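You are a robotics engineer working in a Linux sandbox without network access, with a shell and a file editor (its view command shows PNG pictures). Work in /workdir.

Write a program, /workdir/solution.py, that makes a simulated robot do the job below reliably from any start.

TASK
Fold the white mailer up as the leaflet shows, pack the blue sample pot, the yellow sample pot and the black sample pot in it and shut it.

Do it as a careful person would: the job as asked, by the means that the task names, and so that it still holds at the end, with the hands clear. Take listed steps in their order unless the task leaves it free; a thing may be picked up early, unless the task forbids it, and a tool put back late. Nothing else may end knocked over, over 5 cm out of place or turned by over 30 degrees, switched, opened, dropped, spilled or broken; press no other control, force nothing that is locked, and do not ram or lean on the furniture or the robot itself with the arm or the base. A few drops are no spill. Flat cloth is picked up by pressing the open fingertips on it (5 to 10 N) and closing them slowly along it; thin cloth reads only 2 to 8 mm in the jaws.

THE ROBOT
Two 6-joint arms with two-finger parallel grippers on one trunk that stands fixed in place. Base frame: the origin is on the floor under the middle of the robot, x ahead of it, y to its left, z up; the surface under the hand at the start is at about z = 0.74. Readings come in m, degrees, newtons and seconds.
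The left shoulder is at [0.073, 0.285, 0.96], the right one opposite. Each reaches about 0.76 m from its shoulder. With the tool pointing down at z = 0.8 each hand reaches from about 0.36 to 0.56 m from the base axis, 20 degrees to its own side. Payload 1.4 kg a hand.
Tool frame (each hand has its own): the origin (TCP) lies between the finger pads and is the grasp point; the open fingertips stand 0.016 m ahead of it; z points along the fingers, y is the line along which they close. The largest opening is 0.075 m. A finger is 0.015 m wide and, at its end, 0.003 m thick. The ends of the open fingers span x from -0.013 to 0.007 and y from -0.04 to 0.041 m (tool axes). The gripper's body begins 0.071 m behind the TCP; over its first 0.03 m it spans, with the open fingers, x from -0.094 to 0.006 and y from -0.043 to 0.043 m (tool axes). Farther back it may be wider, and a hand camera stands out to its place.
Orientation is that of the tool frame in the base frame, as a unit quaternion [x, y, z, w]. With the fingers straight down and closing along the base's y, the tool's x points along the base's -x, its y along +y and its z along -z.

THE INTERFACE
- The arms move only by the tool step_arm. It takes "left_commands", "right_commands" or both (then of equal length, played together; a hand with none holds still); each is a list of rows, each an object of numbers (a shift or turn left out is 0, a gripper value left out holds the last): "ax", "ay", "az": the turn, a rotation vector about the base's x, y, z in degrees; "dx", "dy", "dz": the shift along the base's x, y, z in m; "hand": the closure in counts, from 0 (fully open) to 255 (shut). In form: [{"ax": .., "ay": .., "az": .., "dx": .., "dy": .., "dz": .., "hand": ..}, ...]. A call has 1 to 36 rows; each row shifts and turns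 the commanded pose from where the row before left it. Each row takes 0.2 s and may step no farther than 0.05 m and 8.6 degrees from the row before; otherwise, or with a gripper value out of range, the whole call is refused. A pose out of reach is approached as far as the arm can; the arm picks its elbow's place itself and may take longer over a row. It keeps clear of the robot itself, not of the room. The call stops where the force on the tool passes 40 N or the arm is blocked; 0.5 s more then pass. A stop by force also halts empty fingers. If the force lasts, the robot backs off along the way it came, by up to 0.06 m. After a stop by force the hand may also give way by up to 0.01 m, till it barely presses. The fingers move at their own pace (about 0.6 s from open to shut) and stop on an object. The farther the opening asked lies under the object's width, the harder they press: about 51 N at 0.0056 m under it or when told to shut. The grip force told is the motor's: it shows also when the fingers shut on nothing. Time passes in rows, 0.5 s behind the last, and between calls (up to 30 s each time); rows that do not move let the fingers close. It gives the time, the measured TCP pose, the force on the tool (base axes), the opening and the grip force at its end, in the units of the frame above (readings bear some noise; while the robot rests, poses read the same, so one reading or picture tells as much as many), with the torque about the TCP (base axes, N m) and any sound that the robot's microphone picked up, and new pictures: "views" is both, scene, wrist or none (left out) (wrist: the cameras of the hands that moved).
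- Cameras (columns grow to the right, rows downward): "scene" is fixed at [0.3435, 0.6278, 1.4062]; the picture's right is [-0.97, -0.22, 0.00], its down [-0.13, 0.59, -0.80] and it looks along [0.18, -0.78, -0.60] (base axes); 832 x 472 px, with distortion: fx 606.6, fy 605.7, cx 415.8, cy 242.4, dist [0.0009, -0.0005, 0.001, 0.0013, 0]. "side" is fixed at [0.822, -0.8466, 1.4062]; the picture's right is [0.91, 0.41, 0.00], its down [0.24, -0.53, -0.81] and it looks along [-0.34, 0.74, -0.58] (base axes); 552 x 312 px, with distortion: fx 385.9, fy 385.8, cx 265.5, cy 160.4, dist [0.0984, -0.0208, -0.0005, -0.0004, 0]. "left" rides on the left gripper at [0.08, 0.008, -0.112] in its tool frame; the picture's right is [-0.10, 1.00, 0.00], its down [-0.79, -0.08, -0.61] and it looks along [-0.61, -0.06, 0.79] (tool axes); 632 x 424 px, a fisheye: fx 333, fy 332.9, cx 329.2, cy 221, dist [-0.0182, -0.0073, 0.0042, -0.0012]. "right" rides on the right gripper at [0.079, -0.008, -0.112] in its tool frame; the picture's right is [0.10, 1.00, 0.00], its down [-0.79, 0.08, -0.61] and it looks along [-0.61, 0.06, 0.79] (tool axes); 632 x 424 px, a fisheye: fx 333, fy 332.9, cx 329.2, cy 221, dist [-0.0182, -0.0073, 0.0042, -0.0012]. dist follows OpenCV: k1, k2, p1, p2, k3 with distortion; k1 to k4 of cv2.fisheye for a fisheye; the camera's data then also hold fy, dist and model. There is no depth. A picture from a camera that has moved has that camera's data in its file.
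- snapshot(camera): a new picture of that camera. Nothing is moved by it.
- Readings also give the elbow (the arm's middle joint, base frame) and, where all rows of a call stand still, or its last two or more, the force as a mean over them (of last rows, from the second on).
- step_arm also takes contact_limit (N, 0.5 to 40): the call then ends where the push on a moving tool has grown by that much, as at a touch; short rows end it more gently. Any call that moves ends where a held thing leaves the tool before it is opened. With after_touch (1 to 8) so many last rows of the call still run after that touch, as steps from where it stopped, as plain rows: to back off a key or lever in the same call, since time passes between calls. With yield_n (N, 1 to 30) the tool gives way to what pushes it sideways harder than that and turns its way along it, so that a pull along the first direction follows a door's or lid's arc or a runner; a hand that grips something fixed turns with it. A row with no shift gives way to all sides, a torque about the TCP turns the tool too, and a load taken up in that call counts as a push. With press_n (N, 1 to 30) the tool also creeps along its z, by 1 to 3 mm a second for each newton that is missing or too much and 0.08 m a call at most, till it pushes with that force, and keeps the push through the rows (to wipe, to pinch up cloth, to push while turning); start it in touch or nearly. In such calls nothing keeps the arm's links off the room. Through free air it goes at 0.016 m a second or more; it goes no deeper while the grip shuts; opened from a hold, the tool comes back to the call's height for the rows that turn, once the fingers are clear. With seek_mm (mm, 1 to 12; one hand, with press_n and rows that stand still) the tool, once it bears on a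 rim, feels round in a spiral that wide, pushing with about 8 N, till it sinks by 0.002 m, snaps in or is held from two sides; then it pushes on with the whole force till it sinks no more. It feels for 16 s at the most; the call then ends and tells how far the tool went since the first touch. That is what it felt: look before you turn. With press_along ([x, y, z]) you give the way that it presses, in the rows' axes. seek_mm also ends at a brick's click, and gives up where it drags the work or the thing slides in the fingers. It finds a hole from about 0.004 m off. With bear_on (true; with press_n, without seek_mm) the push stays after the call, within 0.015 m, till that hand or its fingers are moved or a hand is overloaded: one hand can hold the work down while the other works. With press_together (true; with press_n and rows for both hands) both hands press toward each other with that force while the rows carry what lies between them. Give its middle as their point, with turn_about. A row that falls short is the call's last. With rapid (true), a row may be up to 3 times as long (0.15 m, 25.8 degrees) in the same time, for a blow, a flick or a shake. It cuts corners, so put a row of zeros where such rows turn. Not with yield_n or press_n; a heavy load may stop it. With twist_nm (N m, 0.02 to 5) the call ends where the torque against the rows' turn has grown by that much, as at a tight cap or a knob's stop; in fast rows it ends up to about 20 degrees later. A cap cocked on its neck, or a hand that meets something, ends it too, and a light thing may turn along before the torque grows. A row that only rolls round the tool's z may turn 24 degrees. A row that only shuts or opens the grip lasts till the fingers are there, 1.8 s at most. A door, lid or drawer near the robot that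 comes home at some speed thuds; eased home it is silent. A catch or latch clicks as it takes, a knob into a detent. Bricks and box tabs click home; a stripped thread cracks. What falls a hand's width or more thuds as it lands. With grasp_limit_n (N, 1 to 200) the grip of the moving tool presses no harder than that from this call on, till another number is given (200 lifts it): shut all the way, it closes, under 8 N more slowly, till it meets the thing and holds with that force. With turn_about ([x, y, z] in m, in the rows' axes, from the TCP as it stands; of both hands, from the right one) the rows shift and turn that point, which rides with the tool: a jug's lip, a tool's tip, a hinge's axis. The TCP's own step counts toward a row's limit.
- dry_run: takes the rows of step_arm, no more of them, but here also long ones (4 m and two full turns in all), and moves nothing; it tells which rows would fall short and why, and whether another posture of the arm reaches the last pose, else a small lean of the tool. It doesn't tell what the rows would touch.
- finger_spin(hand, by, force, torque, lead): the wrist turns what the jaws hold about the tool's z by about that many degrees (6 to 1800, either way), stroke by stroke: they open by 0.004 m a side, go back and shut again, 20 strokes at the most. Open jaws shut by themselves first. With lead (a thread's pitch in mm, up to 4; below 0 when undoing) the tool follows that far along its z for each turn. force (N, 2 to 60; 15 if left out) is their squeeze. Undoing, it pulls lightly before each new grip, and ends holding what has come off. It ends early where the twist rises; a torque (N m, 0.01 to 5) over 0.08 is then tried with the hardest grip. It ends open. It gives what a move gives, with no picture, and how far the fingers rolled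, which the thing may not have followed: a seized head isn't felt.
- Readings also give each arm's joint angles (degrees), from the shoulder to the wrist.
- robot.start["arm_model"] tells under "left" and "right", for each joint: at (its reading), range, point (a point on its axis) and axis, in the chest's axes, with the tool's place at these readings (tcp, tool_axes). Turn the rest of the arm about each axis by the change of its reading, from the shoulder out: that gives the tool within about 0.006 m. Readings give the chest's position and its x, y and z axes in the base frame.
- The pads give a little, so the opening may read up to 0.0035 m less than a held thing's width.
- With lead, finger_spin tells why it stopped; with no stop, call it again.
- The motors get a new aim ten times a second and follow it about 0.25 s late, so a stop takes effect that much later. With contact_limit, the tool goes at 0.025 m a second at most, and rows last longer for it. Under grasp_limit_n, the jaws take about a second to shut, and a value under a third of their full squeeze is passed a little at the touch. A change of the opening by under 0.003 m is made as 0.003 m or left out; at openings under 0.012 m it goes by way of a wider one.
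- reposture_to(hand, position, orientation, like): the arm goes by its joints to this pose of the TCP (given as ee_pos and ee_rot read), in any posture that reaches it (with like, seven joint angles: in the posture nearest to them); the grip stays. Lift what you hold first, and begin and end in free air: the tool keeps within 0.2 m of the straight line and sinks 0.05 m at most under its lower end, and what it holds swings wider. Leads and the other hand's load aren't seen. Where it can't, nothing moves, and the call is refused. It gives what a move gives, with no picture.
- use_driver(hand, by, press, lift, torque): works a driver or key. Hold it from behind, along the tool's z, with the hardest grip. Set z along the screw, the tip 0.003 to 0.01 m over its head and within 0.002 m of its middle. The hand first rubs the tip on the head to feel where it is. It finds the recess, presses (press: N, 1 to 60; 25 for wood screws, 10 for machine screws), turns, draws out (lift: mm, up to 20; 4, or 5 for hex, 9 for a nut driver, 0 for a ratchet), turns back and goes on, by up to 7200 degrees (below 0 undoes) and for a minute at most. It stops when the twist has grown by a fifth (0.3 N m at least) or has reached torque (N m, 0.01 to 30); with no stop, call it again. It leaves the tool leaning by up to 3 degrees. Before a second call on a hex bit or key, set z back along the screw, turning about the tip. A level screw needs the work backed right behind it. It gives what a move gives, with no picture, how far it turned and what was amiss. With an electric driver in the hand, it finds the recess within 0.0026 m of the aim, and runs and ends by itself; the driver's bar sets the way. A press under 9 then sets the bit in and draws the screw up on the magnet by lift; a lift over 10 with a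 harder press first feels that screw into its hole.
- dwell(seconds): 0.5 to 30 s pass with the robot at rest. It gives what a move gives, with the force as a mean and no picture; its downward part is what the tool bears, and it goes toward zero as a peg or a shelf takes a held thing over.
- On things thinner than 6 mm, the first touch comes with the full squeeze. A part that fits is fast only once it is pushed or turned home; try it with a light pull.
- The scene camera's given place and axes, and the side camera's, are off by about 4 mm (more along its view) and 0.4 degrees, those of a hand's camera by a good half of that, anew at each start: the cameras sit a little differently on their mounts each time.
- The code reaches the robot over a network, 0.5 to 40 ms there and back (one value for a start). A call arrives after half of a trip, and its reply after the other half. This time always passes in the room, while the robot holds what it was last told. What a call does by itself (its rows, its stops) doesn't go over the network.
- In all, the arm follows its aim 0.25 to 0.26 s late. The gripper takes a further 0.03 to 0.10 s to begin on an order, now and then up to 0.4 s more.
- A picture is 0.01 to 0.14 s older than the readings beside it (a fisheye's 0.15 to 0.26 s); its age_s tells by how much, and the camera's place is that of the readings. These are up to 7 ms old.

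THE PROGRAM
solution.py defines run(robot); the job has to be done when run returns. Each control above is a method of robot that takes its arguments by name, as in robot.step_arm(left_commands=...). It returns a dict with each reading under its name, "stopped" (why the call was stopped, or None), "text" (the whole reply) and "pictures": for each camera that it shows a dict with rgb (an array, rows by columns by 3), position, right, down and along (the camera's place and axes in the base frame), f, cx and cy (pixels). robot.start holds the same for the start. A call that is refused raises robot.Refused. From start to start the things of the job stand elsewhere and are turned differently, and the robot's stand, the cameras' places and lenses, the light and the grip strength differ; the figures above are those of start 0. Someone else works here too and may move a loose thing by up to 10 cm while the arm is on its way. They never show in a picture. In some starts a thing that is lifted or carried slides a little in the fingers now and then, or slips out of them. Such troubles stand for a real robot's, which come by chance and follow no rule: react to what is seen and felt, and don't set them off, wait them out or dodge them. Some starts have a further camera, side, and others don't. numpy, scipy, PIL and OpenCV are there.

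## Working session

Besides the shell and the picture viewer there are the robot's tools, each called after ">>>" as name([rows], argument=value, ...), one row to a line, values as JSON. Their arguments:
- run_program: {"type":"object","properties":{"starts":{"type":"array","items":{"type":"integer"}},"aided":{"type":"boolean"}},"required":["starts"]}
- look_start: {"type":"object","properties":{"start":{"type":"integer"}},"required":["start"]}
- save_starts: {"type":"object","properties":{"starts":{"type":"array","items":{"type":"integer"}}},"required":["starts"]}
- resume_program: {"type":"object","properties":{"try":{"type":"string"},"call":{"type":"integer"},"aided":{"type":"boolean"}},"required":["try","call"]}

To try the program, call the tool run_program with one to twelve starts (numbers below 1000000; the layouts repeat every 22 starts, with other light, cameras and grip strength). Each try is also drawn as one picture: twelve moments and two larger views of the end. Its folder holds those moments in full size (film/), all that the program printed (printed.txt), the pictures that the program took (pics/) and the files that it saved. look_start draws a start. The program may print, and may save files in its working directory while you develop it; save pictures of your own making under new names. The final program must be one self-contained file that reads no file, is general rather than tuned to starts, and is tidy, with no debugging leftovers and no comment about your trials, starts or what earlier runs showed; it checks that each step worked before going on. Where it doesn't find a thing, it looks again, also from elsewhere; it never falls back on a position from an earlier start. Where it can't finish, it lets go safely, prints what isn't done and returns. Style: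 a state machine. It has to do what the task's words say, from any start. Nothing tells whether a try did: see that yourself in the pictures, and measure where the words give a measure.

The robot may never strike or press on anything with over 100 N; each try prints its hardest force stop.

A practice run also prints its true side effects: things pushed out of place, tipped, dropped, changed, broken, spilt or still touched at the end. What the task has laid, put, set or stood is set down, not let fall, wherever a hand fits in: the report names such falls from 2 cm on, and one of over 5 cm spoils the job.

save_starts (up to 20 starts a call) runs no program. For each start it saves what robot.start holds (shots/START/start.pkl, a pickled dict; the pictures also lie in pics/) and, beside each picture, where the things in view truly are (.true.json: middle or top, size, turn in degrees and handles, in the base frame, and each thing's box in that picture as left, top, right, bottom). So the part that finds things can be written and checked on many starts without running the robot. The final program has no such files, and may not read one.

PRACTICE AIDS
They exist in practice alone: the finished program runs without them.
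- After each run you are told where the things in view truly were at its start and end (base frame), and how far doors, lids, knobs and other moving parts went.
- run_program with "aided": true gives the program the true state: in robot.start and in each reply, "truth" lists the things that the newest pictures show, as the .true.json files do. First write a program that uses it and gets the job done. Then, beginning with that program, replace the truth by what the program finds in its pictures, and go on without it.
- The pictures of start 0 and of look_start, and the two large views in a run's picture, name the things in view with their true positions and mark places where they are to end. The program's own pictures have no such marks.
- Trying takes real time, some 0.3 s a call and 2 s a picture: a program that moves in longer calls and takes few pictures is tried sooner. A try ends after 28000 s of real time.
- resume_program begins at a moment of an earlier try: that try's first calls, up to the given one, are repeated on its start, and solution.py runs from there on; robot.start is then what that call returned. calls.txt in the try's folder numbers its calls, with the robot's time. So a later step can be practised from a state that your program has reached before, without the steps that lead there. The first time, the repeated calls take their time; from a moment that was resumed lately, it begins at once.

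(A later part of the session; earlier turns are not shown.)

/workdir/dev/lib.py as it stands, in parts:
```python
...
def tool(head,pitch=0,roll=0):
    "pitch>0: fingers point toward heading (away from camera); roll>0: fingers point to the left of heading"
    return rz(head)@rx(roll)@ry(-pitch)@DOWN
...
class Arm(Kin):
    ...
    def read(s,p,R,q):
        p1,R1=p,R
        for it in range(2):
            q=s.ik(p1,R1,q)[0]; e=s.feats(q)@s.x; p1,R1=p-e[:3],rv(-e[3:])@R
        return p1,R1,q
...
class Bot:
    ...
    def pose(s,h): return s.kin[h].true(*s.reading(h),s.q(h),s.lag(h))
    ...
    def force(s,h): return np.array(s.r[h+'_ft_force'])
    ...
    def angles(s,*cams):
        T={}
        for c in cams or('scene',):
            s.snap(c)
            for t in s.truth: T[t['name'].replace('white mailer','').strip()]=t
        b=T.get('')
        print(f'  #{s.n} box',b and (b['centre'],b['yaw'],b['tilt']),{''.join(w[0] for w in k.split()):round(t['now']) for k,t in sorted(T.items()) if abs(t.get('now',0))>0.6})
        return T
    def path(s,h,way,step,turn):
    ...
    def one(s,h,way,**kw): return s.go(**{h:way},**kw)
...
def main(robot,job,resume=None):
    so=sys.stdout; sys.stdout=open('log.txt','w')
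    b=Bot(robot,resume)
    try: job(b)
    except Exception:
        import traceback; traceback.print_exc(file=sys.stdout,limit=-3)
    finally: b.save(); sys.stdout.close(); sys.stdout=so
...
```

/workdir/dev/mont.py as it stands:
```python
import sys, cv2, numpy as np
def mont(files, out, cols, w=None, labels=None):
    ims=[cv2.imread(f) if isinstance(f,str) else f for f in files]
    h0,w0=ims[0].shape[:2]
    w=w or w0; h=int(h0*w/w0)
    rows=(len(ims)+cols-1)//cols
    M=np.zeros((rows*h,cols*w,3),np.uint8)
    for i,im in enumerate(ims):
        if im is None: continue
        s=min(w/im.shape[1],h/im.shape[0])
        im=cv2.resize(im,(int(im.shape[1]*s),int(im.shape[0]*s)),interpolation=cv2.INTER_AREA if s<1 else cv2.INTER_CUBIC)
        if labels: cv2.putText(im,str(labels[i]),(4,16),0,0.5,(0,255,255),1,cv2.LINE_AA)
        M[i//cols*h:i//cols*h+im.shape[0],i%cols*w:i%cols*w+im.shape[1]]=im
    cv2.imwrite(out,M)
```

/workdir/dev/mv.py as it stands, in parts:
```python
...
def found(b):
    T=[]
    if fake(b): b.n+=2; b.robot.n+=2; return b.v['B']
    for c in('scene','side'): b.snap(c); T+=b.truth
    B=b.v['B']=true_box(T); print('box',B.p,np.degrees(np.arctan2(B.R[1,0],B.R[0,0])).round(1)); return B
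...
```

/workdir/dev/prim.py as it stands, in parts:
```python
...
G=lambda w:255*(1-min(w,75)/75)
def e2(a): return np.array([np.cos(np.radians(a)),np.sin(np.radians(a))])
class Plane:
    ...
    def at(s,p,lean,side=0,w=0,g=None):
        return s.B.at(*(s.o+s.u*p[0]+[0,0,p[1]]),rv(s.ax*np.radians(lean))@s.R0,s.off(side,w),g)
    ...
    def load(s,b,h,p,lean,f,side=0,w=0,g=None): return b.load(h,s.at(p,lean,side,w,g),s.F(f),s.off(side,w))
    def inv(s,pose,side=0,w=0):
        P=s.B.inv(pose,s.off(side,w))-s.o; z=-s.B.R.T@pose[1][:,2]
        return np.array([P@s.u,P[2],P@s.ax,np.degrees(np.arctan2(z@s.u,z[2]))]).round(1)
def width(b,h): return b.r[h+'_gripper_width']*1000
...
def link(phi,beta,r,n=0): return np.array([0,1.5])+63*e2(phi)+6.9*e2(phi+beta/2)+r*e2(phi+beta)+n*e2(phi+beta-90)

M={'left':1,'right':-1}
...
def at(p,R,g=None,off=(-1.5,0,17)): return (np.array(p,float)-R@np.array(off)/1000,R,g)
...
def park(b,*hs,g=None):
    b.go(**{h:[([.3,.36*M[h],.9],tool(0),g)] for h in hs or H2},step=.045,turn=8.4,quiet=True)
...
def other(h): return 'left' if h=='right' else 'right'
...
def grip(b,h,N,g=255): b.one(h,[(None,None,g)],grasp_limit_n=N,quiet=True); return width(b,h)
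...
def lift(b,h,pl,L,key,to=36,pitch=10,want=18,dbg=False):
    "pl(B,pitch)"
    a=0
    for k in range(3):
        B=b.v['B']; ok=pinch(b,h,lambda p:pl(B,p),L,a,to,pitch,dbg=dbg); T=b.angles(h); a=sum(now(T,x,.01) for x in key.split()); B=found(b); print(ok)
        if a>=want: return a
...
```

>>> resume_program(try="052_start4", call=195, aided=true)

```text
start 4: the program ran to its end; ended at 476 s after 95 calls; force stops 0; side effects: none; picture: runs/053_start4/film.png
truly, at the start (base frame, m): white mailer middle [0.427, -0.021, 0.741], turned -105.0 degrees; blue sample pot middle [0.575, 0.373, 0.752], turned 164.0 degrees; white mailer inside top [0.431, -0.022, 0.743], turned -105.0 degrees; yellow sample pot middle [0.455, -0.353, 0.752], turned 140.0 degrees; black sample pot middle [0.515, -0.263, 0.752], turned 137.0 degrees; white mailer right inner wall middle [0.377, -0.209, 0.741], turned to 0.0 degrees (shut 90.0, open 0.0); white mailer right wall top middle [0.386, -0.176, 0.741], turned to 0.0 degrees (shut 90.0, open 0.0); white mailer left front ear middle [0.369, 0.116, 0.741], turned to -0.0 degrees (shut 90.0, open 0.0); white mailer right outer wall middle [0.395, -0.142, 0.741], turned to 0.0 degrees (shut 90.0, open 0.0); white mailer right front ear middle [0.308, -0.111, 0.741], turned to -0.0 degrees (shut 90.0, open 0.0); white mailer front wall middle [0.338, 0.003, 0.741], turned to 0.0 degrees (shut 90.0, open 0.0); white mailer right back ear middle [0.486, -0.158, 0.741], turned to 0.0 degrees (shut 90.0, open 0.0); white mailer left outer wall middle [0.459, 0.1, 0.741], turned to 0.0 degrees (shut 90.0, open 0.0); white mailer left wall top middle [0.468, 0.133, 0.741], turned to 0.0 degrees (shut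 90.0, open 0.0); white mailer left inner wall middle [0.477, 0.166, 0.741], turned to 0.0 degrees (shut 90.0, open 0.0); white mailer back wall middle [0.517, -0.045, 0.741], turned to -0.0 degrees (shut 90.0, open 0.0)
truly, at the end (base frame, m): white mailer middle [0.392, 0.002, 0.742], turned -89.0 degrees; blue sample pot middle [0.575, 0.373, 0.752], turned 164.0 degrees; white mailer inside top [0.396, 0.002, 0.743], turned -89.0 degrees; yellow sample pot middle [0.455, -0.353, 0.752], turned 140.0 degrees; black sample pot middle [0.363, -0.425, 0.752], turned 110.0 degrees; white mailer left inner wall middle [0.387, 0.196, 0.742], turned to -0.0 degrees (shut 90.0, open 0.0); white mailer right inner wall middle [0.397, -0.192, 0.742], turned to -0.0 degrees (shut 90.0, open 0.0); white mailer left wall top middle [0.388, 0.162, 0.742], turned to 0.0 degrees (shut 90.0, open 0.0); white mailer right wall top middle [0.396, -0.157, 0.742], turned to 0.1 degrees (shut 90.0, open 0.0); white mailer left outer wall middle [0.389, 0.127, 0.742], turned to 0.1 degrees (shut 90.0, open 0.0); white mailer right front ear middle [0.357, -0.098, 0.773], turned to 70.3 degrees (shut 90.0, open 0.0); white mailer right outer wall middle [0.395, -0.123, 0.742], turned to 0.2 degrees (shut 90.0, open 0.0); white mailer left front ear middle [0.354, 0.093, 0.774], turned to 87.2 degrees (shut 90.0, open 0.0); white mailer left back ear middle [0.482, 0.097, 0.769], turned to 85.3 degrees (shut 90.0, open 0.0); white mailer right back ear middle [0.486, -0.088, 0.769], turned to 83.4 degrees (shut 90.0, open 0.0); white mailer front wall middle [0.329, 0.001, 0.773], turned to 86.1 degrees (shut 90.0, open 0.0)
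truly, parts that move: white mailer right inner wall turns from 90 (shut) to 0 (open) degrees: 0 at the start, 0 to 0 on the way, -0 at the end; white mailer right wall top turns from 90 (shut) to 0 (open) degrees: 0 at the start, 0 to 0.1 on the way, 0.1 at the end; white mailer left front ear turns from 90 (shut) to 0 (open) degrees: -0 at the start, -27.8 to 148.9 on the way, 87.2 at the end; white mailer right outer wall turns from 90 (shut) to 0 (open) degrees: 0 at the start, 0 to 1.1 on the way, 0.2 at the end; white mailer right front ear turns from 90 (shut) to 0 (open) degrees: -0 at the start, -27.8 to 147.6 on the way, 70.3 at the end; white mailer front wall turns from 90 (shut) to 0 (open) degrees: 0 at the start, 0 to 148.1 on the way, 86.1 at the end; white mailer right back ear turns from 90 (shut) to 0 (open) degrees: 0 at the start, 0 to 153.2 on the way, 83.4 at the end; white mailer left outer wall turns from 90 (shut) to 0 (open) degrees: 0 at the start, -0.5 to 1.1 on the way, 0.1 at the end
```

```bash
cd /workdir; python3 dev/v.py -k side -c 5 -w 320
```

```text
/workdir/runs/053_start4
down B [-7.8 -2.7 -1.   1.5] A [60.3 -4.5 -0.3  1.5] 68.1 shut B [-1.7 -2.2 -0.7  1.9] A [57.5 -4.1 -0.4  1.9] 59.2
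    B [ -3.3  -1.2  -1.  -14.3] A [ 53.   13.1  -0.8 -14.3] 58.1  #200 box ([0.394, -0.077, 0.742], -87.0, 0) {'fw': 88, 'lbe': 1, 'rbe': 18, 'rfe': -13, 'rlw': 1, 'tf': 50}
    B [ -2.3  -0.1  -1.3 -35.7] A [ 41.5  31.6  -0.6 -35.7] 54.0  #202 box ([0.393, -0.077, 0.742], -87.0, 0) {'fw': 88, 'lbe': 1, 'rbe': 40, 'rfe': -13, 'rlw': 1, 'tf': 50}
  #204 box ([0.393, -0.077, 0.742], -87.0, 0) {'fw': 88, 'lbe': 1, 'rbe': 15, 'rfe': -13, 'rlw': 1, 'tf': 50}
box [ 0.393 -0.077  0.74 ] 3.0
True
down B [-6.5 -2.6 -0.5 -0.8] A [59.4 -1.6 -0.2 -0.8] 65.9 shut B [-5.2 -2.2 -0.6 -0.2] A [52.9 -2.  -0.5 -0.2] 58.1
    B [ -2.5  -1.4  -0.2 -14.7] A [ 49.4  12.2   0.5 -14.7] 53.6  #211 box ([0.393, -0.077, 0.742], -87.0, 0) {'fw': 88, 'lbe': 1, 'rbe': 32, 'rfe': -13, 'rlw': 1, 'tf': 50}
    B [ -4.6  -0.3  -0.1 -35.7] A [ 37.9  30.6   1.6 -35.7] 52.5  #213 box ([0.393, -0.077, 0.742], -87.0, 0) {'fw': 88, 'lbe': 1, 'rbe': 55, 'rfe': -13, 'rlw': 1, 'tf': 50}
  #215 box ([0.393, -0.077, 0.741], -87.0, 0) {'fw': 88, 'lbe': 1, 'rbe': 23, 'rfe': -13, 'rlw': 1, 'tf': 50}
box [ 0.393 -0.077  0.74 ] 3.0
True
under [35.8  9.9  1.8 49.9] 23.117162273717714
#220 r (90 -113 26) e=(0 3 2) F=(1 0 0) w=2.2
  #221 box ([0.392, -0.075, 0.742], -87.0, 0) {'fw': 88, 'lbe': 1, 'rbe': 38, 'rfe': -13, 'rlw': 1, 'tf': 50}
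#222 r (90 -83 39) e=(17 9 21) F=(-3 -1 7) w=2.2
#223 r (88 -60 18) e=(9 -2 31) F=(-5 -5 8) w=2.2
  #224 box ([0.386, -0.09, 0.742], -82.0, 0) {'bw': 1, 'fw': 88, 'lbe': 1, 'llw': 1, 'rbe': 153, 'rfe': -13, 'rlw': 1}
  #228 box ([0.395, -0.082, 0.742], -87.0, 0) {'fw': 88, 'lbe': 1, 'rbe': 84, 'rfe': -13, 'rlw': 1, 'tf': 50}
box [ 0.395 -0.082  0.74 ] 2.9
#233 l (-60 69 43) e=(1 -2 3) F=(0 0 -0) w=2.6 r (-57 -125 35) e=(-0 2 -0) F=(-0 -1 1) w=1.9
#234 r (-40 -57 36) e=(3 1 0) F=(7 8 -1) w=2.2
  #235 box ([0.396, -0.087, 0.742], -88.0, 0) {'fw': 87, 'lfe': -11, 'rbe': 84, 'rfe': 148}
  #238 box ([0.396, -0.084, 0.743], -86.0, 1) {'fw': 91, 'lbe': 1, 'lfe': -11, 'low': 1, 'rbe': 84, 'rfe': 87}
box [0.389 0.081 0.74 ] -0.8

  #250 box ([0.388, 0.079, 0.742], -91.0, 0) {'fw': 89, 'lbe': 12, 'lfe': -11, 'llw': 1, 'rbe': 84, 'tf': 50}
box [0.388 0.079 0.74 ] -1.0
True

  #259 box ([0.388, 0.078, 0.741], -91.0, 0) {'fw': 88, 'lbe': 21, 'lfe': -11, 'llw': 1, 'rbe': 84, 'tf': 50}
box [0.388 0.078 0.74 ] -0.9
True
under [39.1  9.  -2.7 50.3] 19.986287333536186
#264 l (91 117 28) e=(2 -1 1) F=(1 0 -1) w=2.2
  #265 box ([0.387, 0.078, 0.742], -92.0, 0) {'fw': 88, 'lbe': 38, 'lfe': -11, 'llw': 1, 'rbe': 84, 'tf': 50}
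#266 l (91 85 41) e=(18 -8 18) F=(-5 2 5) w=2.2
#267 l (87 58 19) e=(9 2 30) F=(-3 5 7) w=2.2
  #268 box ([0.38, 0.089, 0.742], -95.0, 0) {'fw': 88, 'lbe': 153, 'lfe': -11, 'llw': 1, 'rbe': 84, 'rfe': 87}
  #272 box ([0.39, 0.081, 0.742], -91.0, 0) {'fw': 88, 'lbe': 85, 'lfe': -11, 'llw': 1, 'rbe': 84, 'tf': 50}
box [0.39  0.081 0.74 ] -0.9
#277 l (-54 126 36) e=(2 -1 1) F=(-2 -1 1) w=1.9 r (-61 -68 43) e=(1 3 3) F=(0 -1 2) w=2.6
#278 l (-41 56 36) e=(2 -2 1) F=(-0 -1 3) w=2.2
  #279 box ([0.391, 0.086, 0.742], -90.0, 0) {'fw': 88, 'lbe': 85, 'lfe': 149, 'rbe': 84, 'rfe': 63}
  #282 box ([0.392, 0.082, 0.743], -92.0, 1) {'fw': 91, 'lbe': 85, 'lfe': 87, 'rbe': 84, 'rfe': 63, 'row': 1}
box [0.392 0.002 0.74 ] 1.1
box [0.392 0.002 0.74 ] 1.1
```

```bash
cd /workdir; cat >> dev/prim.py <<'E'
def back_wall(b,B,first='right',N=14,r=27,d=34):
    def w(h,a,gam,g=None,out=0,F=0):
        p=np.array([61.5,1.5])+r*e2(a)+d*e2(a+90)+out*e2(90+a-gam)
        return b.load(h,B.at(p[0],90*M[h],p[1],tool(0,a-gam),(-1.5,0,17),g),[0,0,-F])
    h=first; o=other(h)
    b.one(h,[w(h,0,-3,G(35),60),w(h,0,-3)+(.015,)],quiet=True); grip(b,h,200)
    b.one(h,[w(h,a,-3-a*.1,F=3) for a in(12,24,36,48)],turn=5); b.angles('side')
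    b.one(o,[w(o,48,46,G(35),70),w(o,48,46)+(.015,)],quiet=True); grip(b,o,200); b.angles('side')
    b.one(h,[(None,None,G(30)),(None,),w(h,48,-6,out=60)],quiet=True); park(b,h)
    b.one(o,[w(o,a,46-(a-48)*.1,F=F) for a,F in((60,4),(72,6),(84,8),(92,N))],turn=5); b.angles('side')
E
cat > solution.py <<'E'
import sys; sys.path.insert(0,'/workdir/dev')
from prim import *
def run(robot): main(robot,job,resume=('053_start4',290))
def job(b):
    for h in('right','left'):
        m=M[h]; pl=lambda B,p:Plane(B,(0,163.1*m),(0,m),0,p)
        lift(b,h,pl,60,h[0]+'iw',dbg=h=='right'); park(b,h)
    back_wall(b,b.v['B']); found(b)
E
python3 dev/fake.py 4
```

```text
calls 356 ok
```

>>> resume_program(try="053_start4", call=290, aided=true)

```text
start 4: the program ran to its end; ended at 557 s after 50 calls; force stops 0; side effects: sample box left back ear is still touched; picture: runs/054_start4/film.png
truly, at the start (base frame, m): white mailer middle [0.427, -0.021, 0.741], turned -105.0 degrees; blue sample pot middle [0.575, 0.373, 0.752], turned 164.0 degrees; white mailer inside top [0.431, -0.022, 0.743], turned -105.0 degrees; yellow sample pot middle [0.455, -0.353, 0.752], turned 140.0 degrees; black sample pot middle [0.515, -0.263, 0.752], turned 137.0 degrees; white mailer right inner wall middle [0.377, -0.209, 0.741], turned to 0.0 degrees (shut 90.0, open 0.0); white mailer right wall top middle [0.386, -0.176, 0.741], turned to 0.0 degrees (shut 90.0, open 0.0); white mailer left front ear middle [0.369, 0.116, 0.741], turned to -0.0 degrees (shut 90.0, open 0.0); white mailer right outer wall middle [0.395, -0.142, 0.741], turned to 0.0 degrees (shut 90.0, open 0.0); white mailer right front ear middle [0.308, -0.111, 0.741], turned to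 -0.0 degrees (shut 90.0, open 0.0); white mailer front wall middle [0.338, 0.003, 0.741], turned to 0.0 degrees (shut 90.0, open 0.0); white mailer right back ear middle [0.486, -0.158, 0.741], turned to 0.0 degrees (shut 90.0, open 0.0); white mailer left outer wall middle [0.459, 0.1, 0.741], turned to 0.0 degrees (shut 90.0, open 0.0); white mailer left wall top middle [0.468, 0.133, 0.741], turned to 0.0 degrees (shut 90.0, open 0.0); white mailer left inner wall middle [0.477, 0.166, 0.741], turned to 0.0 degrees (shut 90.0, open 0.0); white mailer back wall middle [0.517, -0.045, 0.741], turned to -0.0 degrees (shut 90.0, open 0.0)
truly, at the end (base frame, m): white mailer middle [0.383, 0.009, 0.742], turned -85.0 degrees; blue sample pot middle [0.575, 0.373, 0.752], turned 164.0 degrees; white mailer inside top [0.387, 0.009, 0.743], turned -85.0 degrees; yellow sample pot middle [0.455, -0.353, 0.752], turned 140.0 degrees; black sample pot middle [0.363, -0.425, 0.752], turned 110.0 degrees; white mailer left back ear middle [0.434, 0.103, 0.782], turned to 89.5 degrees (shut 90.0, open 0.0); white mailer right back ear middle [0.449, -0.076, 0.782], turned to 90.0 degrees (shut 90.0, open 0.0); white mailer right outer wall middle [0.393, -0.116, 0.742], turned to 0.1 degrees (shut 90.0, open 0.0); white mailer right front ear middle [0.356, -0.087, 0.772], turned to 84.1 degrees (shut 90.0, open 0.0); white mailer left outer wall middle [0.373, 0.133, 0.742], turned to 0.1 degrees (shut 90.0, open 0.0); white mailer left front ear middle [0.342, 0.096, 0.772], turned to 88.0 degrees (shut 90.0, open 0.0); white mailer right wall top middle [0.396, -0.151, 0.742], turned to -0.1 degrees (shut 90.0, open 0.0); white mailer left lid wing middle [0.512, 0.125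, 0.84], turned to 0.9 degrees (shut 90.0, open 0.0); white mailer left wall top middle [0.371, 0.168, 0.742], turned to -0.8 degrees (shut 90.0, open 0.0); white mailer back wall middle [0.464, 0.015, 0.767], turned to 52.2 degrees (shut 90.0, open 0.0); white mailer right inner wall middle [0.399, -0.183, 0.752], turned to 19.7 degrees (shut 90.0, open 0.0)
truly, parts that move: white mailer right inner wall turns from 90 (shut) to 0 (open) degrees: 0 at the start, -0.2 to 47.9 on the way, 19.7 at the end; white mailer right wall top turns from 90 (shut) to 0 (open) degrees: 0 at the start, -1.5 to 3.8 on the way, -0.1 at the end; white mailer left front ear turns from 90 (shut) to 0 (open) degrees: -0 at the start, -13.1 to 148.9 on the way, 88 at the end; white mailer right outer wall turns from 90 (shut) to 0 (open) degrees: 0 at the start, -0.1 to 1 on the way, 0.1 at the end; white mailer right front ear turns from 90 (shut) to 0 (open) degrees: -0 at the start, -13.1 to 147.6 on the way, 84.1 at the end; white mailer front wall turns from 90 (shut) to 0 (open) degrees: 0 at the start, 0 to 91.8 on the way, 88.8 at the end; white mailer right back ear turns from 90 (shut) to 0 (open) degrees: 0 at the start, 0 to 153.2 on the way, 90 at the end; white mailer left outer wall turns from 90 (shut) to 0 (open) degrees: 0 at the start, -0.1 to 1.1 on the way, 0.1 at the end
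```

```bash
cd /workdir; python3 dev/v.py -k side -c 4 -w 400 -s=-5:
```

```text
/workdir/runs/054_start4
down B [-8.1 -0.9  0.4  1.5] A [62.9 -2.8  1.1  1.5] 71.0 shut B [-3.8 -0.6  0.4  1.5] A [62.1 -2.4  1.   1.5] 65.9
    B [ -0.2   0.5   0.9 -14.4] A [ 58.6  15.6   1.  -14.4] 60.7  #295 box ([0.392, 0.0, 0.742], -89.0, 0) {'fw': 86, 'rbe': 83, 'rfe': 70, 'riw': 15, 'rlw': 1, 'rwt': 3}
    B [ -1.4   2.6   5.4 -34.5] A [ 44.8  34.1   4.1 -34.5] 55.9  #297 box ([0.385, 0.003, 0.742], -86.0, 0) {'fw': 92, 'rbe': 83, 'rfe': 73, 'riw': 33, 'rlw': 1, 'rwt': 4}
  #299 box ([0.378, 0.005, 0.742], -86.0, 0) {'fw': 89, 'rbe': 83, 'rfe': 73, 'riw': 10, 'rlw': 1, 'rwt': -2}
box [0.378 0.005 0.74 ] 3.7
True
down B [-6.  -0.7  0.2 -0.7] A [65.   0.2  0.3 -0.7] 71.0 shut B [-5.1 -0.7  0.6  0. ] A [58.5 -0.7  0.4  0. ] 63.6
    B [ -5.6   0.1   0.9 -13.8] A [ 55.4  15.2   1.2 -13.8] 62.9  #306 box ([0.378, 0.005, 0.742], -86.0, 0) {'fw': 89, 'rbe': 83, 'rfe': 73, 'riw': 24, 'rlw': 1, 'rwt': 2}
    B [ -3.5   1.9   4.6 -35.1] A [ 42.6  34.1   3.6 -35.1] 56.2  #308 box ([0.376, 0.007, 0.741], -86.0, 0) {'fw': 91, 'rbe': 84, 'rfe': 79, 'riw': 48, 'rlw': 1, 'rwt': 1}
  #310 box ([0.376, 0.007, 0.742], -86.0, 0) {'fw': 89, 'rbe': 86, 'rfe': 84, 'riw': 20, 'rlw': 1}
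box [0.376 0.007 0.74 ] 4.1
True

  #320 box ([0.376, 0.008, 0.742], -86.0, 0) {'fw': 89, 'lbe': 90, 'lfe': 88, 'liw': 10, 'llw': 1, 'riw': 20}
box [0.376 0.008 0.74 ] 4.1
True

  #329 box ([0.376, 0.008, 0.742], -86.0, 0) {'fw': 89, 'lbe': 90, 'lfe': 88, 'liw': 20, 'llw': 1, 'lwt': -1, 'riw': 20}
box [0.376 0.008 0.74 ] 4.2
True
#335 r (54 -88 48) e=(12 7 19) F=(-2 -1 8) w=2.2
  #336 box ([0.383, 0.009, 0.741], -85.0, 0) {'bw': 52, 'fw': 89, 'lbe': 90, 'lfe': 88, 'rbe': 90, 'rfe': 84, 'riw': 20, 'rlw': 1}
  #339 box ([0.383, 0.009, 0.741], -85.0, 0) {'bw': 52, 'lbe': 89, 'lfe': 88, 'llw': 1, 'lwt': -1, 'rbe': 90, 'rfe': 84, 'riw': 20}
#340 r (54 -91 47) e=(48 -1 -35) F=(-0 1 -0) w=30.3 right hand out of reach, approached as far as the arm can: row 1 (row 1: the arm can't take that pose from this posture; short by 0.0 m and 4.0 degrees)
["right hand out of reach, approached as far as the arm can: row 1 (row 1: the arm can't take that pose from this posture; short by 0.0 m and 4.0 degrees)"]
Traceback (most recent call last):
  File "/workdir/dev/prim.py", line 132, in back_wall
    b.one(h,[(None,None,G(30)),(None,),w(h,48,-6,out=60)],quiet=True); park(b,h)
    ~~~~~^^^^^^^^^^^^^^^^^^^^^^^^^^^^^^^^^^^^^^^^^^^^^^^^^^^^^^^^^^^^
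  File "/workdir/dev/lib.py", line 151, in one
    def one(s,h,way,**kw): return s.go(**{h:way},**kw)
                                  ~~~~^^^^^^^^^^^^^^^^
  File "/workdir/dev/lib.py", line 147, in go
    if 'out of reach' in s.r['text']: print(extra); raise Halt('reach')
                                                    ^^^^^^^^^^^^^^^^^^^
lib.Halt: reach
```

View /workdir/dev/m1.png

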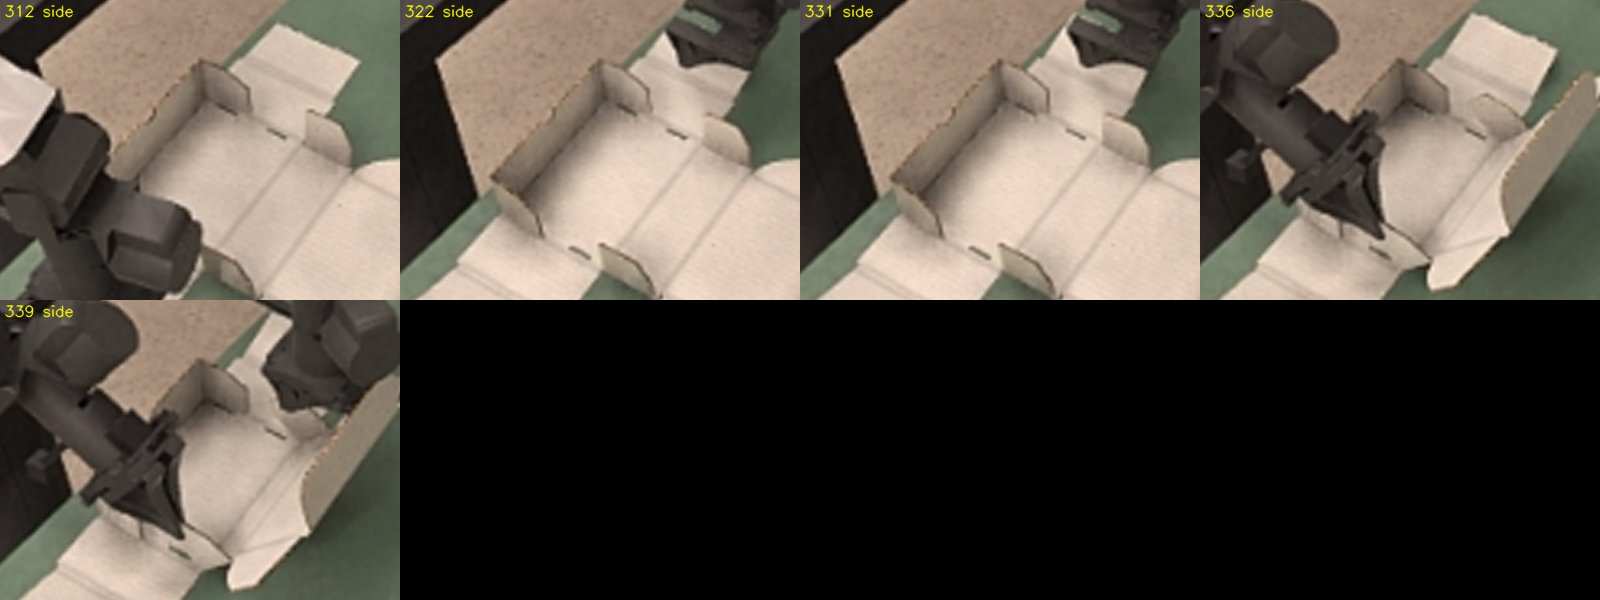

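```bash
cd /workdir; python3 - <<'E'
s=open('dev/prim.py').read(); s=s[:s.index('def back_wall')]
s+='''def back_wall(b,B,first='right',N=16,r=27,d=34):
    def w(h,a,pitch,g=None,out=0,F=0):
        p=np.array([61.5,1.5])+r*e2(a)+d*e2(a+90)+out*e2(90+pitch)
        return b.load(h,B.at(p[0],90*M[h],p[1],tool(0,pitch),(-1.5,0,17),g),[0,0,-F])
    h=first; o=other(h)
    b.one(h,[w(h,0,0,G(35),60),w(h,0,0)+(.015,)],quiet=True); grip(b,h,200)
    b.one(h,[w(h,a,a,F=2) for a in(11,22,33,44)],turn=5); b.angles('side')
    b.one(o,[w(o,44,-3,G(35),70),w(o,44,-3)+(.015,)],quiet=True); grip(b,o,200)
    b.one(h,[(None,None,G(30)),(None,),w(h,44,35,out=60)],quiet=True); park(b,h)
    b.one(o,[w(o,a,p,F=F) for a,p,F in((56,9,3),(68,21,4),(80,33,6),(92,42,N))],turn=5); b.angles('side')
ROLL=[(0,14,50,0),(25,22,50,0),(50,28,50,30),(75,35,50,60),(90,45,48,60),(90,65,43,60),(90,90,30,57),(90,115,20,49),(90,135,9,39),(90,157,2,26),(90,178,0,12)]
def roll(b,h,B,X=-28,pitch=18,r=42,path=ROLL,look=('side',)):
    m=M[h]; P=Plane(B,(X,93.2*m),(0,m),0,pitch)
    b.one(h,[P.at((165,60),50,-1,0,255),P.at((142,20),50,-1,0)],quiet=True); b.one(h,[P.at((126,10),50,-1,0)],step=.008)
    for phi,beta,lean,w in path:
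        p=link(phi,beta,r,1.5); p[1]=max(p[1],10); b.one(h,[P.at(p,lean,-1,w,G(w))],step=.01,turn=5,quiet=True); print(phi,beta,p.round(),P.inv(b.pose(h),-1,w),P.inv(b.pose(h),1,w)[:2],b.force(h),round(width(b,h),1),end=''); b.angles(*look)
'''
open('dev/prim.py','w').write(s)
s=open('dev/lib.py').read()
s=s.replace("if abs(t.get('now',0))>0.6})","if abs(t.get('now',0))>1.6 and (not s.v.get('keys') or ''.join(w[0] for w in k.split()) in s.v['keys'])})")
open('dev/lib.py','w').write(s)
E
cat > solution.py <<'E'
import sys; sys.path.insert(0,'/workdir/dev')
from prim import *
def run(robot): main(robot,job,resume=('054_start4',331))
def job(b):
    back_wall(b,b.v['B']); B=found(b); b.v['keys']='bw fw row rwt riw rbe rfe'.split()
    roll(b,'right',B); grip(b,'right',200); b.angles('side','right')
E
python3 dev/fake.py 4
```

```text
calls 370 ok
```

>>> resume_program(try="054_start4", call=331, aided=true)

```text
start 4: the program ran to its end; ended at 580 s after 39 calls; force stops 0; side effects: sample box left front ear is still touched; sample box left back ear is still touched; sample box right side is still touched; sample box right inner is still touched; sample box flap is still touched; picture: runs/055_start4/film.png
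truly, at the start (base frame, m): white mailer middle [0.427, -0.021, 0.741], turned -105.0 degrees; blue sample pot middle [0.575, 0.373, 0.752], turned 164.0 degrees; white mailer inside top [0.431, -0.022, 0.743], turned -105.0 degrees; yellow sample pot middle [0.455, -0.353, 0.752], turned 140.0 degrees; black sample pot middle [0.515, -0.263, 0.752], turned 137.0 degrees; white mailer right inner wall middle [0.377, -0.209, 0.741], turned to 0.0 degrees (shut 90.0, open 0.0); white mailer right wall top middle [0.386, -0.176, 0.741], turned to 0.0 degrees (shut 90.0, open 0.0); white mailer left front ear middle [0.369, 0.116, 0.741], turned to -0.0 degrees (shut 90.0, open 0.0); white mailer right outer wall middle [0.395, -0.142, 0.741], turned to 0.0 degrees (shut 90.0, open 0.0); white mailer right front ear middle [0.308, -0.111, 0.741], turned to -0.0 degrees (shut 90.0, open 0.0); white mailer front wall middle [0.338, 0.003, 0.741], turned to 0.0 degrees (shut 90.0, open 0.0); white mailer right back ear middle [0.486, -0.158, 0.741], turned to 0.0 degrees (shut 90.0, open 0.0); white mailer left outer wall middle [0.459, 0.1, 0.741], turned to 0.0 degrees (shut 90.0, open 0.0); white mailer left wall top middle [0.468, 0.133, 0.741], turned to 0.0 degrees (shut 90.0, open 0.0); white mailer left inner wall middle [0.477, 0.166, 0.741], turned to 0.0 degrees (shut 90.0, open 0.0); white mailer back wall middle [0.517, -0.045, 0.741], turned to -0.0 degrees (shut 90.0, open 0.0)
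truly, at the end (base frame, m): white mailer middle [0.384, 0.009, 0.741], turned -87.0 degrees; blue sample pot middle [0.575, 0.373, 0.752], turned 164.0 degrees; white mailer inside top [0.388, 0.009, 0.743], turned -87.0 degrees; yellow sample pot middle [0.455, -0.353, 0.752], turned 140.0 degrees; black sample pot middle [0.363, -0.425, 0.752], turned 110.0 degrees; white mailer right front ear middle [0.354, -0.083, 0.772], turned to 90.0 degrees (shut 90.0, open 0.0); white mailer left back ear middle [0.413, 0.099, 0.772], turned to 91.6 degrees (shut 90.0, open 0.0); white mailer right inner wall middle [0.388, -0.077, 0.778], turned to 125.7 degrees (shut 90.0, open 0.0); white mailer right wall top middle [0.389, -0.081, 0.807], turned to 51.3 degrees (shut 90.0, open 0.0); white mailer right outer wall middle [0.389, -0.084, 0.773], turned to 90.5 degrees (shut 90.0, open 0.0); white mailer left front ear middle [0.344, 0.097, 0.772], turned to 88.1 degrees (shut 90.0, open 0.0); white mailer left outer wall middle [0.377, 0.133, 0.742], turned to 0.1 degrees (shut 90.0, open 0.0); white mailer right back ear middle [0.423, -0.079, 0.772], turned to 90.0 degrees (shut 90.0, open 0.0); white mailer left wall top middle [0.375, 0.168, 0.742], turned to -0.8 degrees (shut 90.0, open 0.0); white mailer front wall middle [0.322, 0.005, 0.773], turned to 88.8 degrees (shut 90.0, open 0.0); white mailer left lid wing middle [0.443, 0.117, 0.865], turned to 0.9 degrees (shut 90.0, open 0.0)
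truly, parts that move: white mailer right inner wall turns from 90 (shut) to 0 (open) degrees: 0 at the start, -0.2 to 136.4 on the way, 125.7 at the end; white mailer right wall top turns from 90 (shut) to 0 (open) degrees: 0 at the start, -1.5 to 51.3 on the way, 51.3 at the end; white mailer left front ear turns from 90 (shut) to 0 (open) degrees: -0 at the start, -0 to 88.1 on the way, 88.1 at the end; white mailer right outer wall turns from 90 (shut) to 0 (open) degrees: 0 at the start, -0.1 to 90.5 on the way, 90.5 at the end; white mailer right front ear turns from 90 (shut) to 0 (open) degrees: -0 at the start, -0 to 90.2 on the way, 90 at the end; white mailer front wall turns from 90 (shut) to 0 (open) degrees: 0 at the start, 0 to 91.8 on the way, 88.8 at the end; white mailer right back ear turns from 90 (shut) to 0 (open) degrees: 0 at the start, 0 to 90.2 on the way, 90 at the end; white mailer left outer wall turns from 90 (shut) to 0 (open) degrees: 0 at the start, -0.1 to 0.1 on the way, 0.1 at the end
```

```bash
cd /workdir; python3 dev/v.py -k side,right -c 5 -w 320
```

```text
/workdir/runs/055_start4
#334 r (58 -89 50) e=(9 5 12) F=(-0 -1 9) w=2.2
  #335 box ([0.381, 0.007, 0.741], -86.0, 0) {'bw': 44, 'lfe': 88, 'liw': 20, 'rbe': 90, 'rfe': 84, 'riw': 20}
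#340 l (30 89 26) e=(60 -39 56) F=(-5 4 26) w=2.2
  #341 box ([0.383, 0.009, 0.741], -87.0, 0) {'bw': 89, 'fw': 89, 'lbe': 92, 'lfe': 88, 'liw': 20, 'rbe': 90, 'rfe': 84}
box [0.383 0.009 0.74 ] 3.1
#345 r (-25 -221 12) e=(2 -1 1) F=(-0 -1 1) w=0.0
0 14 [111.  11.] [112.4   8.9  -0.7  49.9] [112.4   8.9] [ 1.4 -1.1 -1. ] 0.0  #347 box ([0.383, 0.009, 0.741], -87.0, 0) {'bw': 89, 'fw': 89, 'riw': 21}
25 22 [92. 62.] [95.1 55.7  0.  49.2] [95.1 55.7] [ 1.6 -0.2 -5.2] 0.0  #349 box ([0.383, 0.009, 0.741], -87.0, 0) {'bw': 89, 'fw': 89, 'riw': 31, 'row': 15, 'rwt': 6}
50 28 [54. 97.] [57.1 92.6  0.8 48.6] [76.9 70.1] [ 2.7 -2.4 -0.5] 30.0  #351 box ([0.384, 0.009, 0.741], -87.0, 0) {'bw': 89, 'rfe': 84, 'riw': 37, 'row': 40, 'rwt': 9}
75 35 [  3. 109.] [  6.6 108.6   2.   49.8] [45.3 62.8] [-1.2 -2.7  0.1] 59.9  #353 box ([0.384, 0.009, 0.741], -87.0, 0) {'bw': 89, 'rbe': 90, 'rfe': 88, 'riw': 37, 'row': 69, 'rwt': 9}
90 45 [-31. 102.] [-30.4 105.6   1.1  48.7] [ 9.3 60.6] [-3.3 -2.4  2.9] 59.9  #355 box ([0.384, 0.009, 0.741], -87.0, 0) {'rbe': 90, 'rfe': 90, 'riw': 35, 'row': 90, 'rwt': 8}
90 65 [-41.  89.] [-40.5  94.7   1.4  43.9] [ 2.8 53.1] [-4.  -4.5  4.1] 59.9  #357 box ([0.384, 0.009, 0.741], -87.0, 0) {'bw': 89, 'rbe': 90, 'rfe': 90, 'riw': 47, 'row': 90, 'rwt': 14}
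90 90 [-47.  71.] [-45.5  74.4   2.   30.5] [ 3.6 45.4] [-2.4 -2.2  0.5] 57.0  #359 box ([0.384, 0.009, 0.741], -87.0, 0) {'fw': 89, 'rbe': 90, 'rfe': 90, 'riw': 71, 'row': 90, 'rwt': 17}
90 115 [-45.  52.] [-45.   58.9   3.4  20.6] [ 0.8 41.7] [-4.9 -5.5  3.6] 48.8  #361 box ([0.384, 0.009, 0.741], -87.0, 0) {'fw': 89, 'rbe': 90, 'rfe': 90, 'riw': 93, 'row': 90, 'rwt': 15}
90 135 [-37.  39.] [-37.5  45.9   4.3   9.7] [ 1.  39.4] [-3.1 -1.4  2.1] 39.2  #363 box ([0.384, 0.009, 0.741], -87.0, 0) {'fw': 89, 'rbe': 90, 'rfe': 90, 'riw': 115, 'row': 90, 'rwt': 13}
90 157 [-25.  28.] [-24.6  36.5   5.1   2.8] [ 1.4 35.2] [-1.4 -1.8  4.1] 26.3  #365 box ([0.384, 0.009, 0.741], -87.0, 0) {'fw': 89, 'rbe': 90, 'rfe': 90, 'riw': 136, 'row': 90, 'rwt': 12}
90 178 [-10.  23.] [-12.1  35.4   5.5   0.9] [-0.2 35.2] [-3.3 -2.9  5.9] 13.7  #367 box ([0.384, 0.009, 0.741], -87.0, 0) {'fw': 89, 'rbe': 90, 'rfe': 90, 'riw': 130, 'row': 90, 'rwt': 38}
  #370 box ([0.384, 0.009, 0.741], -87.0, 0) {'fw': 89, 'rbe': 90, 'rfe': 90, 'riw': 126, 'row': 90, 'rwt': 51}
```

View /workdir/dev/m1.png

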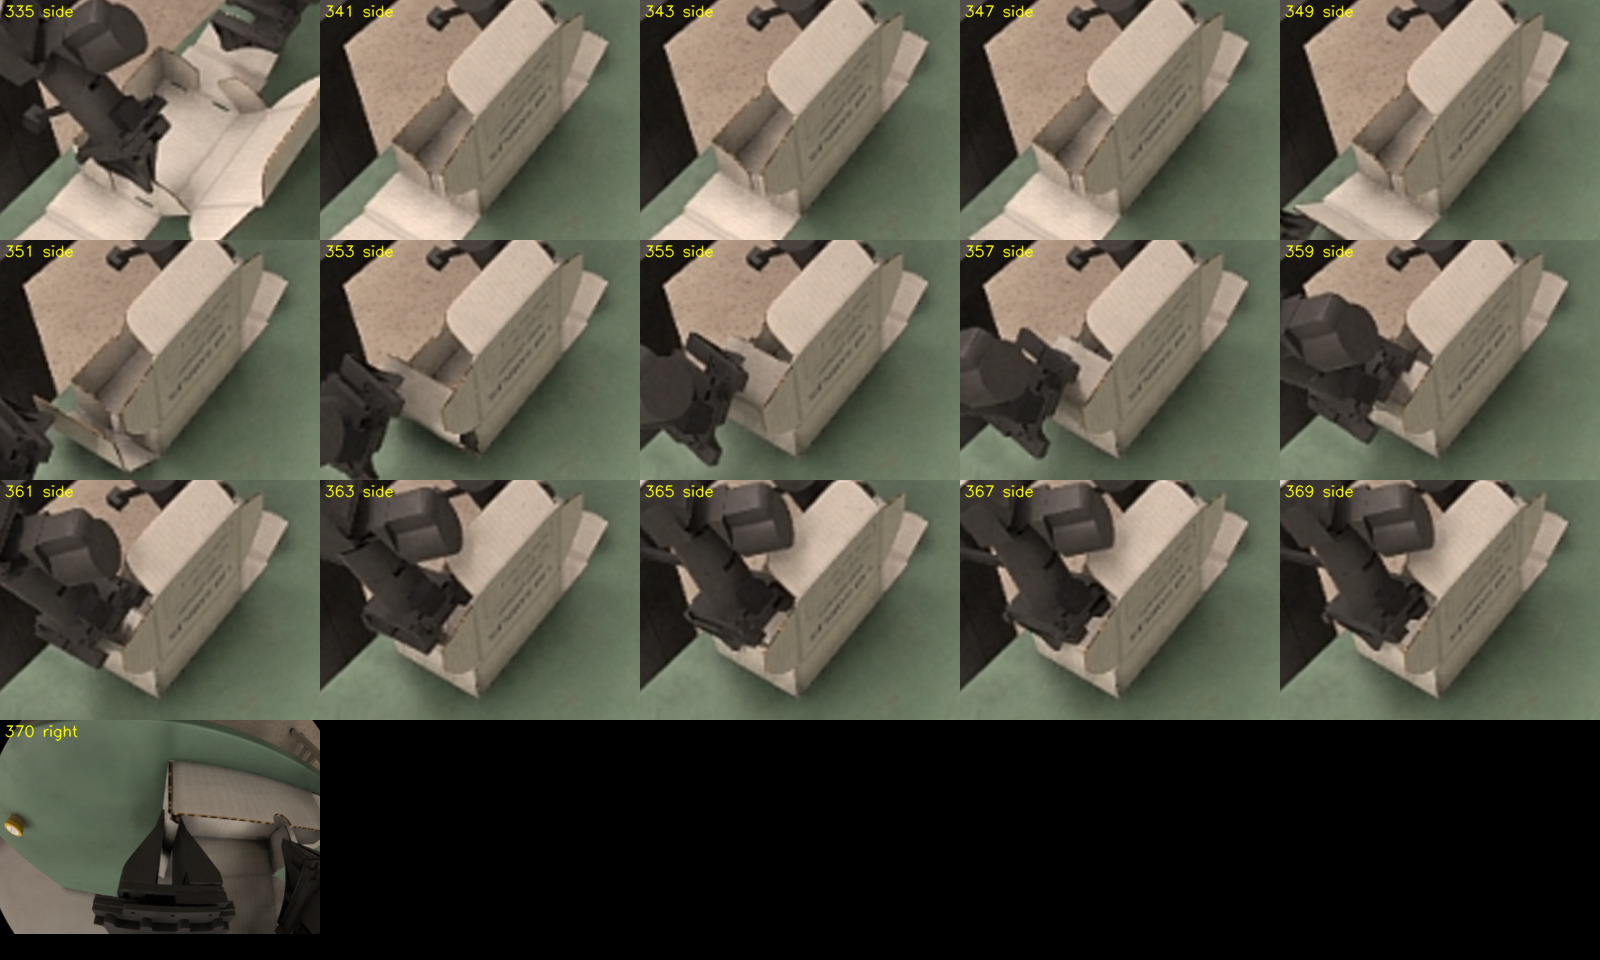

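```bash
cd /workdir; cat > solution.py <<'E'
import sys; sys.path.insert(0,'/workdir/dev')
from prim import *
def run(robot): main(robot,job,resume=('055_start4',370))
def job(b):
    B=b.v['B']; h='right'; P=Plane(B,(-28,-93.2),(0,-1),0,18)
    def show(): print(P.inv(b.pose(h)),b.force(h),round(width(b,h),1),b.r.get('sound'),end=''); b.angles('side')
    grip(b,h,10); show()
    for z,N in((28,8),(20,15),(14,22)):
        b.one(h,[P.load(b,h,(-3.4,z),0,(0,-N))],step=.005); show()
    for lean in(-8,-16):
        b.one(h,[P.load(b,h,(-3.4,18),lean,(0,-10))],turn=4); show()
    print(b.r['text'])
    b.one(h,[P.at((-3.4,18),0)],turn=4); show()
    b.one(h,[P.at((-12,25),0,g=G(30)),(None,),(None,)]); show()
E
python3 dev/fake.py 4
```

```text
calls 386 ok#381/2 {'hh': (4, 1, (12, 12))}
```

>>> resume_program(try="055_start4", call=370, aided=true)

```text
start 4: the program ran to its end; ended at 593 s after 16 calls; force stops 0; side effects: sample box left front ear is still touched; sample box left back ear is still touched; sample box right side is still touched; sample box right inner is still touched; sample box flap is still touched; picture: runs/056_start4/film.png
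truly, at the start (base frame, m): white mailer middle [0.427, -0.021, 0.741], turned -105.0 degrees; blue sample pot middle [0.575, 0.373, 0.752], turned 164.0 degrees; white mailer inside top [0.431, -0.022, 0.743], turned -105.0 degrees; yellow sample pot middle [0.455, -0.353, 0.752], turned 140.0 degrees; black sample pot middle [0.515, -0.263, 0.752], turned 137.0 degrees; white mailer right inner wall middle [0.377, -0.209, 0.741], turned to 0.0 degrees (shut 90.0, open 0.0); white mailer right wall top middle [0.386, -0.176, 0.741], turned to 0.0 degrees (shut 90.0, open 0.0); white mailer left front ear middle [0.369, 0.116, 0.741], turned to -0.0 degrees (shut 90.0, open 0.0); white mailer right outer wall middle [0.395, -0.142, 0.741], turned to 0.0 degrees (shut 90.0, open 0.0); white mailer right front ear middle [0.308, -0.111, 0.741], turned to -0.0 degrees (shut 90.0, open 0.0); white mailer front wall middle [0.338, 0.003, 0.741], turned to 0.0 degrees (shut 90.0, open 0.0); white mailer right back ear middle [0.486, -0.158, 0.741], turned to 0.0 degrees (shut 90.0, open 0.0); white mailer left outer wall middle [0.459, 0.1, 0.741], turned to 0.0 degrees (shut 90.0, open 0.0); white mailer left wall top middle [0.468, 0.133, 0.741], turned to 0.0 degrees (shut 90.0, open 0.0); white mailer left inner wall middle [0.477, 0.166, 0.741], turned to 0.0 degrees (shut 90.0, open 0.0); white mailer back wall middle [0.517, -0.045, 0.741], turned to -0.0 degrees (shut 90.0, open 0.0)
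truly, at the end (base frame, m): white mailer middle [0.384, 0.01, 0.742], turned -88.0 degrees; blue sample pot middle [0.575, 0.373, 0.752], turned 164.0 degrees; white mailer inside top [0.388, 0.01, 0.743], turned -88.0 degrees; yellow sample pot middle [0.455, -0.353, 0.752], turned 140.0 degrees; black sample pot middle [0.363, -0.425, 0.752], turned 110.0 degrees; white mailer right front ear middle [0.353, -0.082, 0.773], turned to 89.4 degrees (shut 90.0, open 0.0); white mailer left back ear middle [0.415, 0.1, 0.772], turned to 92.6 degrees (shut 90.0, open 0.0); white mailer right inner wall middle [0.387, -0.067, 0.782], turned to 108.1 degrees (shut 90.0, open 0.0); white mailer right outer wall middle [0.388, -0.085, 0.773], turned to 88.3 degrees (shut 90.0, open 0.0); white mailer right wall top middle [0.388, -0.083, 0.807], turned to 46.8 degrees (shut 90.0, open 0.0); white mailer left front ear middle [0.346, 0.098, 0.772], turned to 89.2 degrees (shut 90.0, open 0.0); white mailer left outer wall middle [0.379, 0.134, 0.742], turned to 1.0 degrees (shut 90.0, open 0.0); white mailer right back ear middle [0.422, -0.079, 0.772], turned to 89.4 degrees (shut 90.0, open 0.0); white mailer left wall top middle [0.378, 0.169, 0.742], turned to -0.8 degrees (shut 90.0, open 0.0); white mailer front wall middle [0.322, 0.007, 0.773], turned to 88.9 degrees (shut 90.0, open 0.0); white mailer left lid wing middle [0.442, 0.118, 0.865], turned to 0.9 degrees (shut 90.0, open 0.0)
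truly, parts that move: white mailer right inner wall turns from 90 (shut) to 0 (open) degrees: 0 at the start, 0 to 136.4 on the way, 108.1 at the end; white mailer right wall top turns from 90 (shut) to 0 (open) degrees: 0 at the start, -0.1 to 62.8 on the way, 46.8 at the end; white mailer left front ear turns from 90 (shut) to 0 (open) degrees: -0 at the start, -0 to 89.7 on the way, 89.2 at the end; white mailer right outer wall turns from 90 (shut) to 0 (open) degrees: 0 at the start, 0 to 90.5 on the way, 88.3 at the end; white mailer right front ear turns from 90 (shut) to 0 (open) degrees: -0 at the start, -0 to 90.2 on the way, 89.4 at the end; white mailer front wall turns from 90 (shut) to 0 (open) degrees: 0 at the start, 0 to 88.9 on the way, 88.9 at the end; white mailer right back ear turns from 90 (shut) to 0 (open) degrees: 0 at the start, 0 to 90.2 on the way, 89.4 at the end; white mailer left outer wall turns from 90 (shut) to 0 (open) degrees: 0 at the start, 0 to 3.4 on the way, 1 at the end
```

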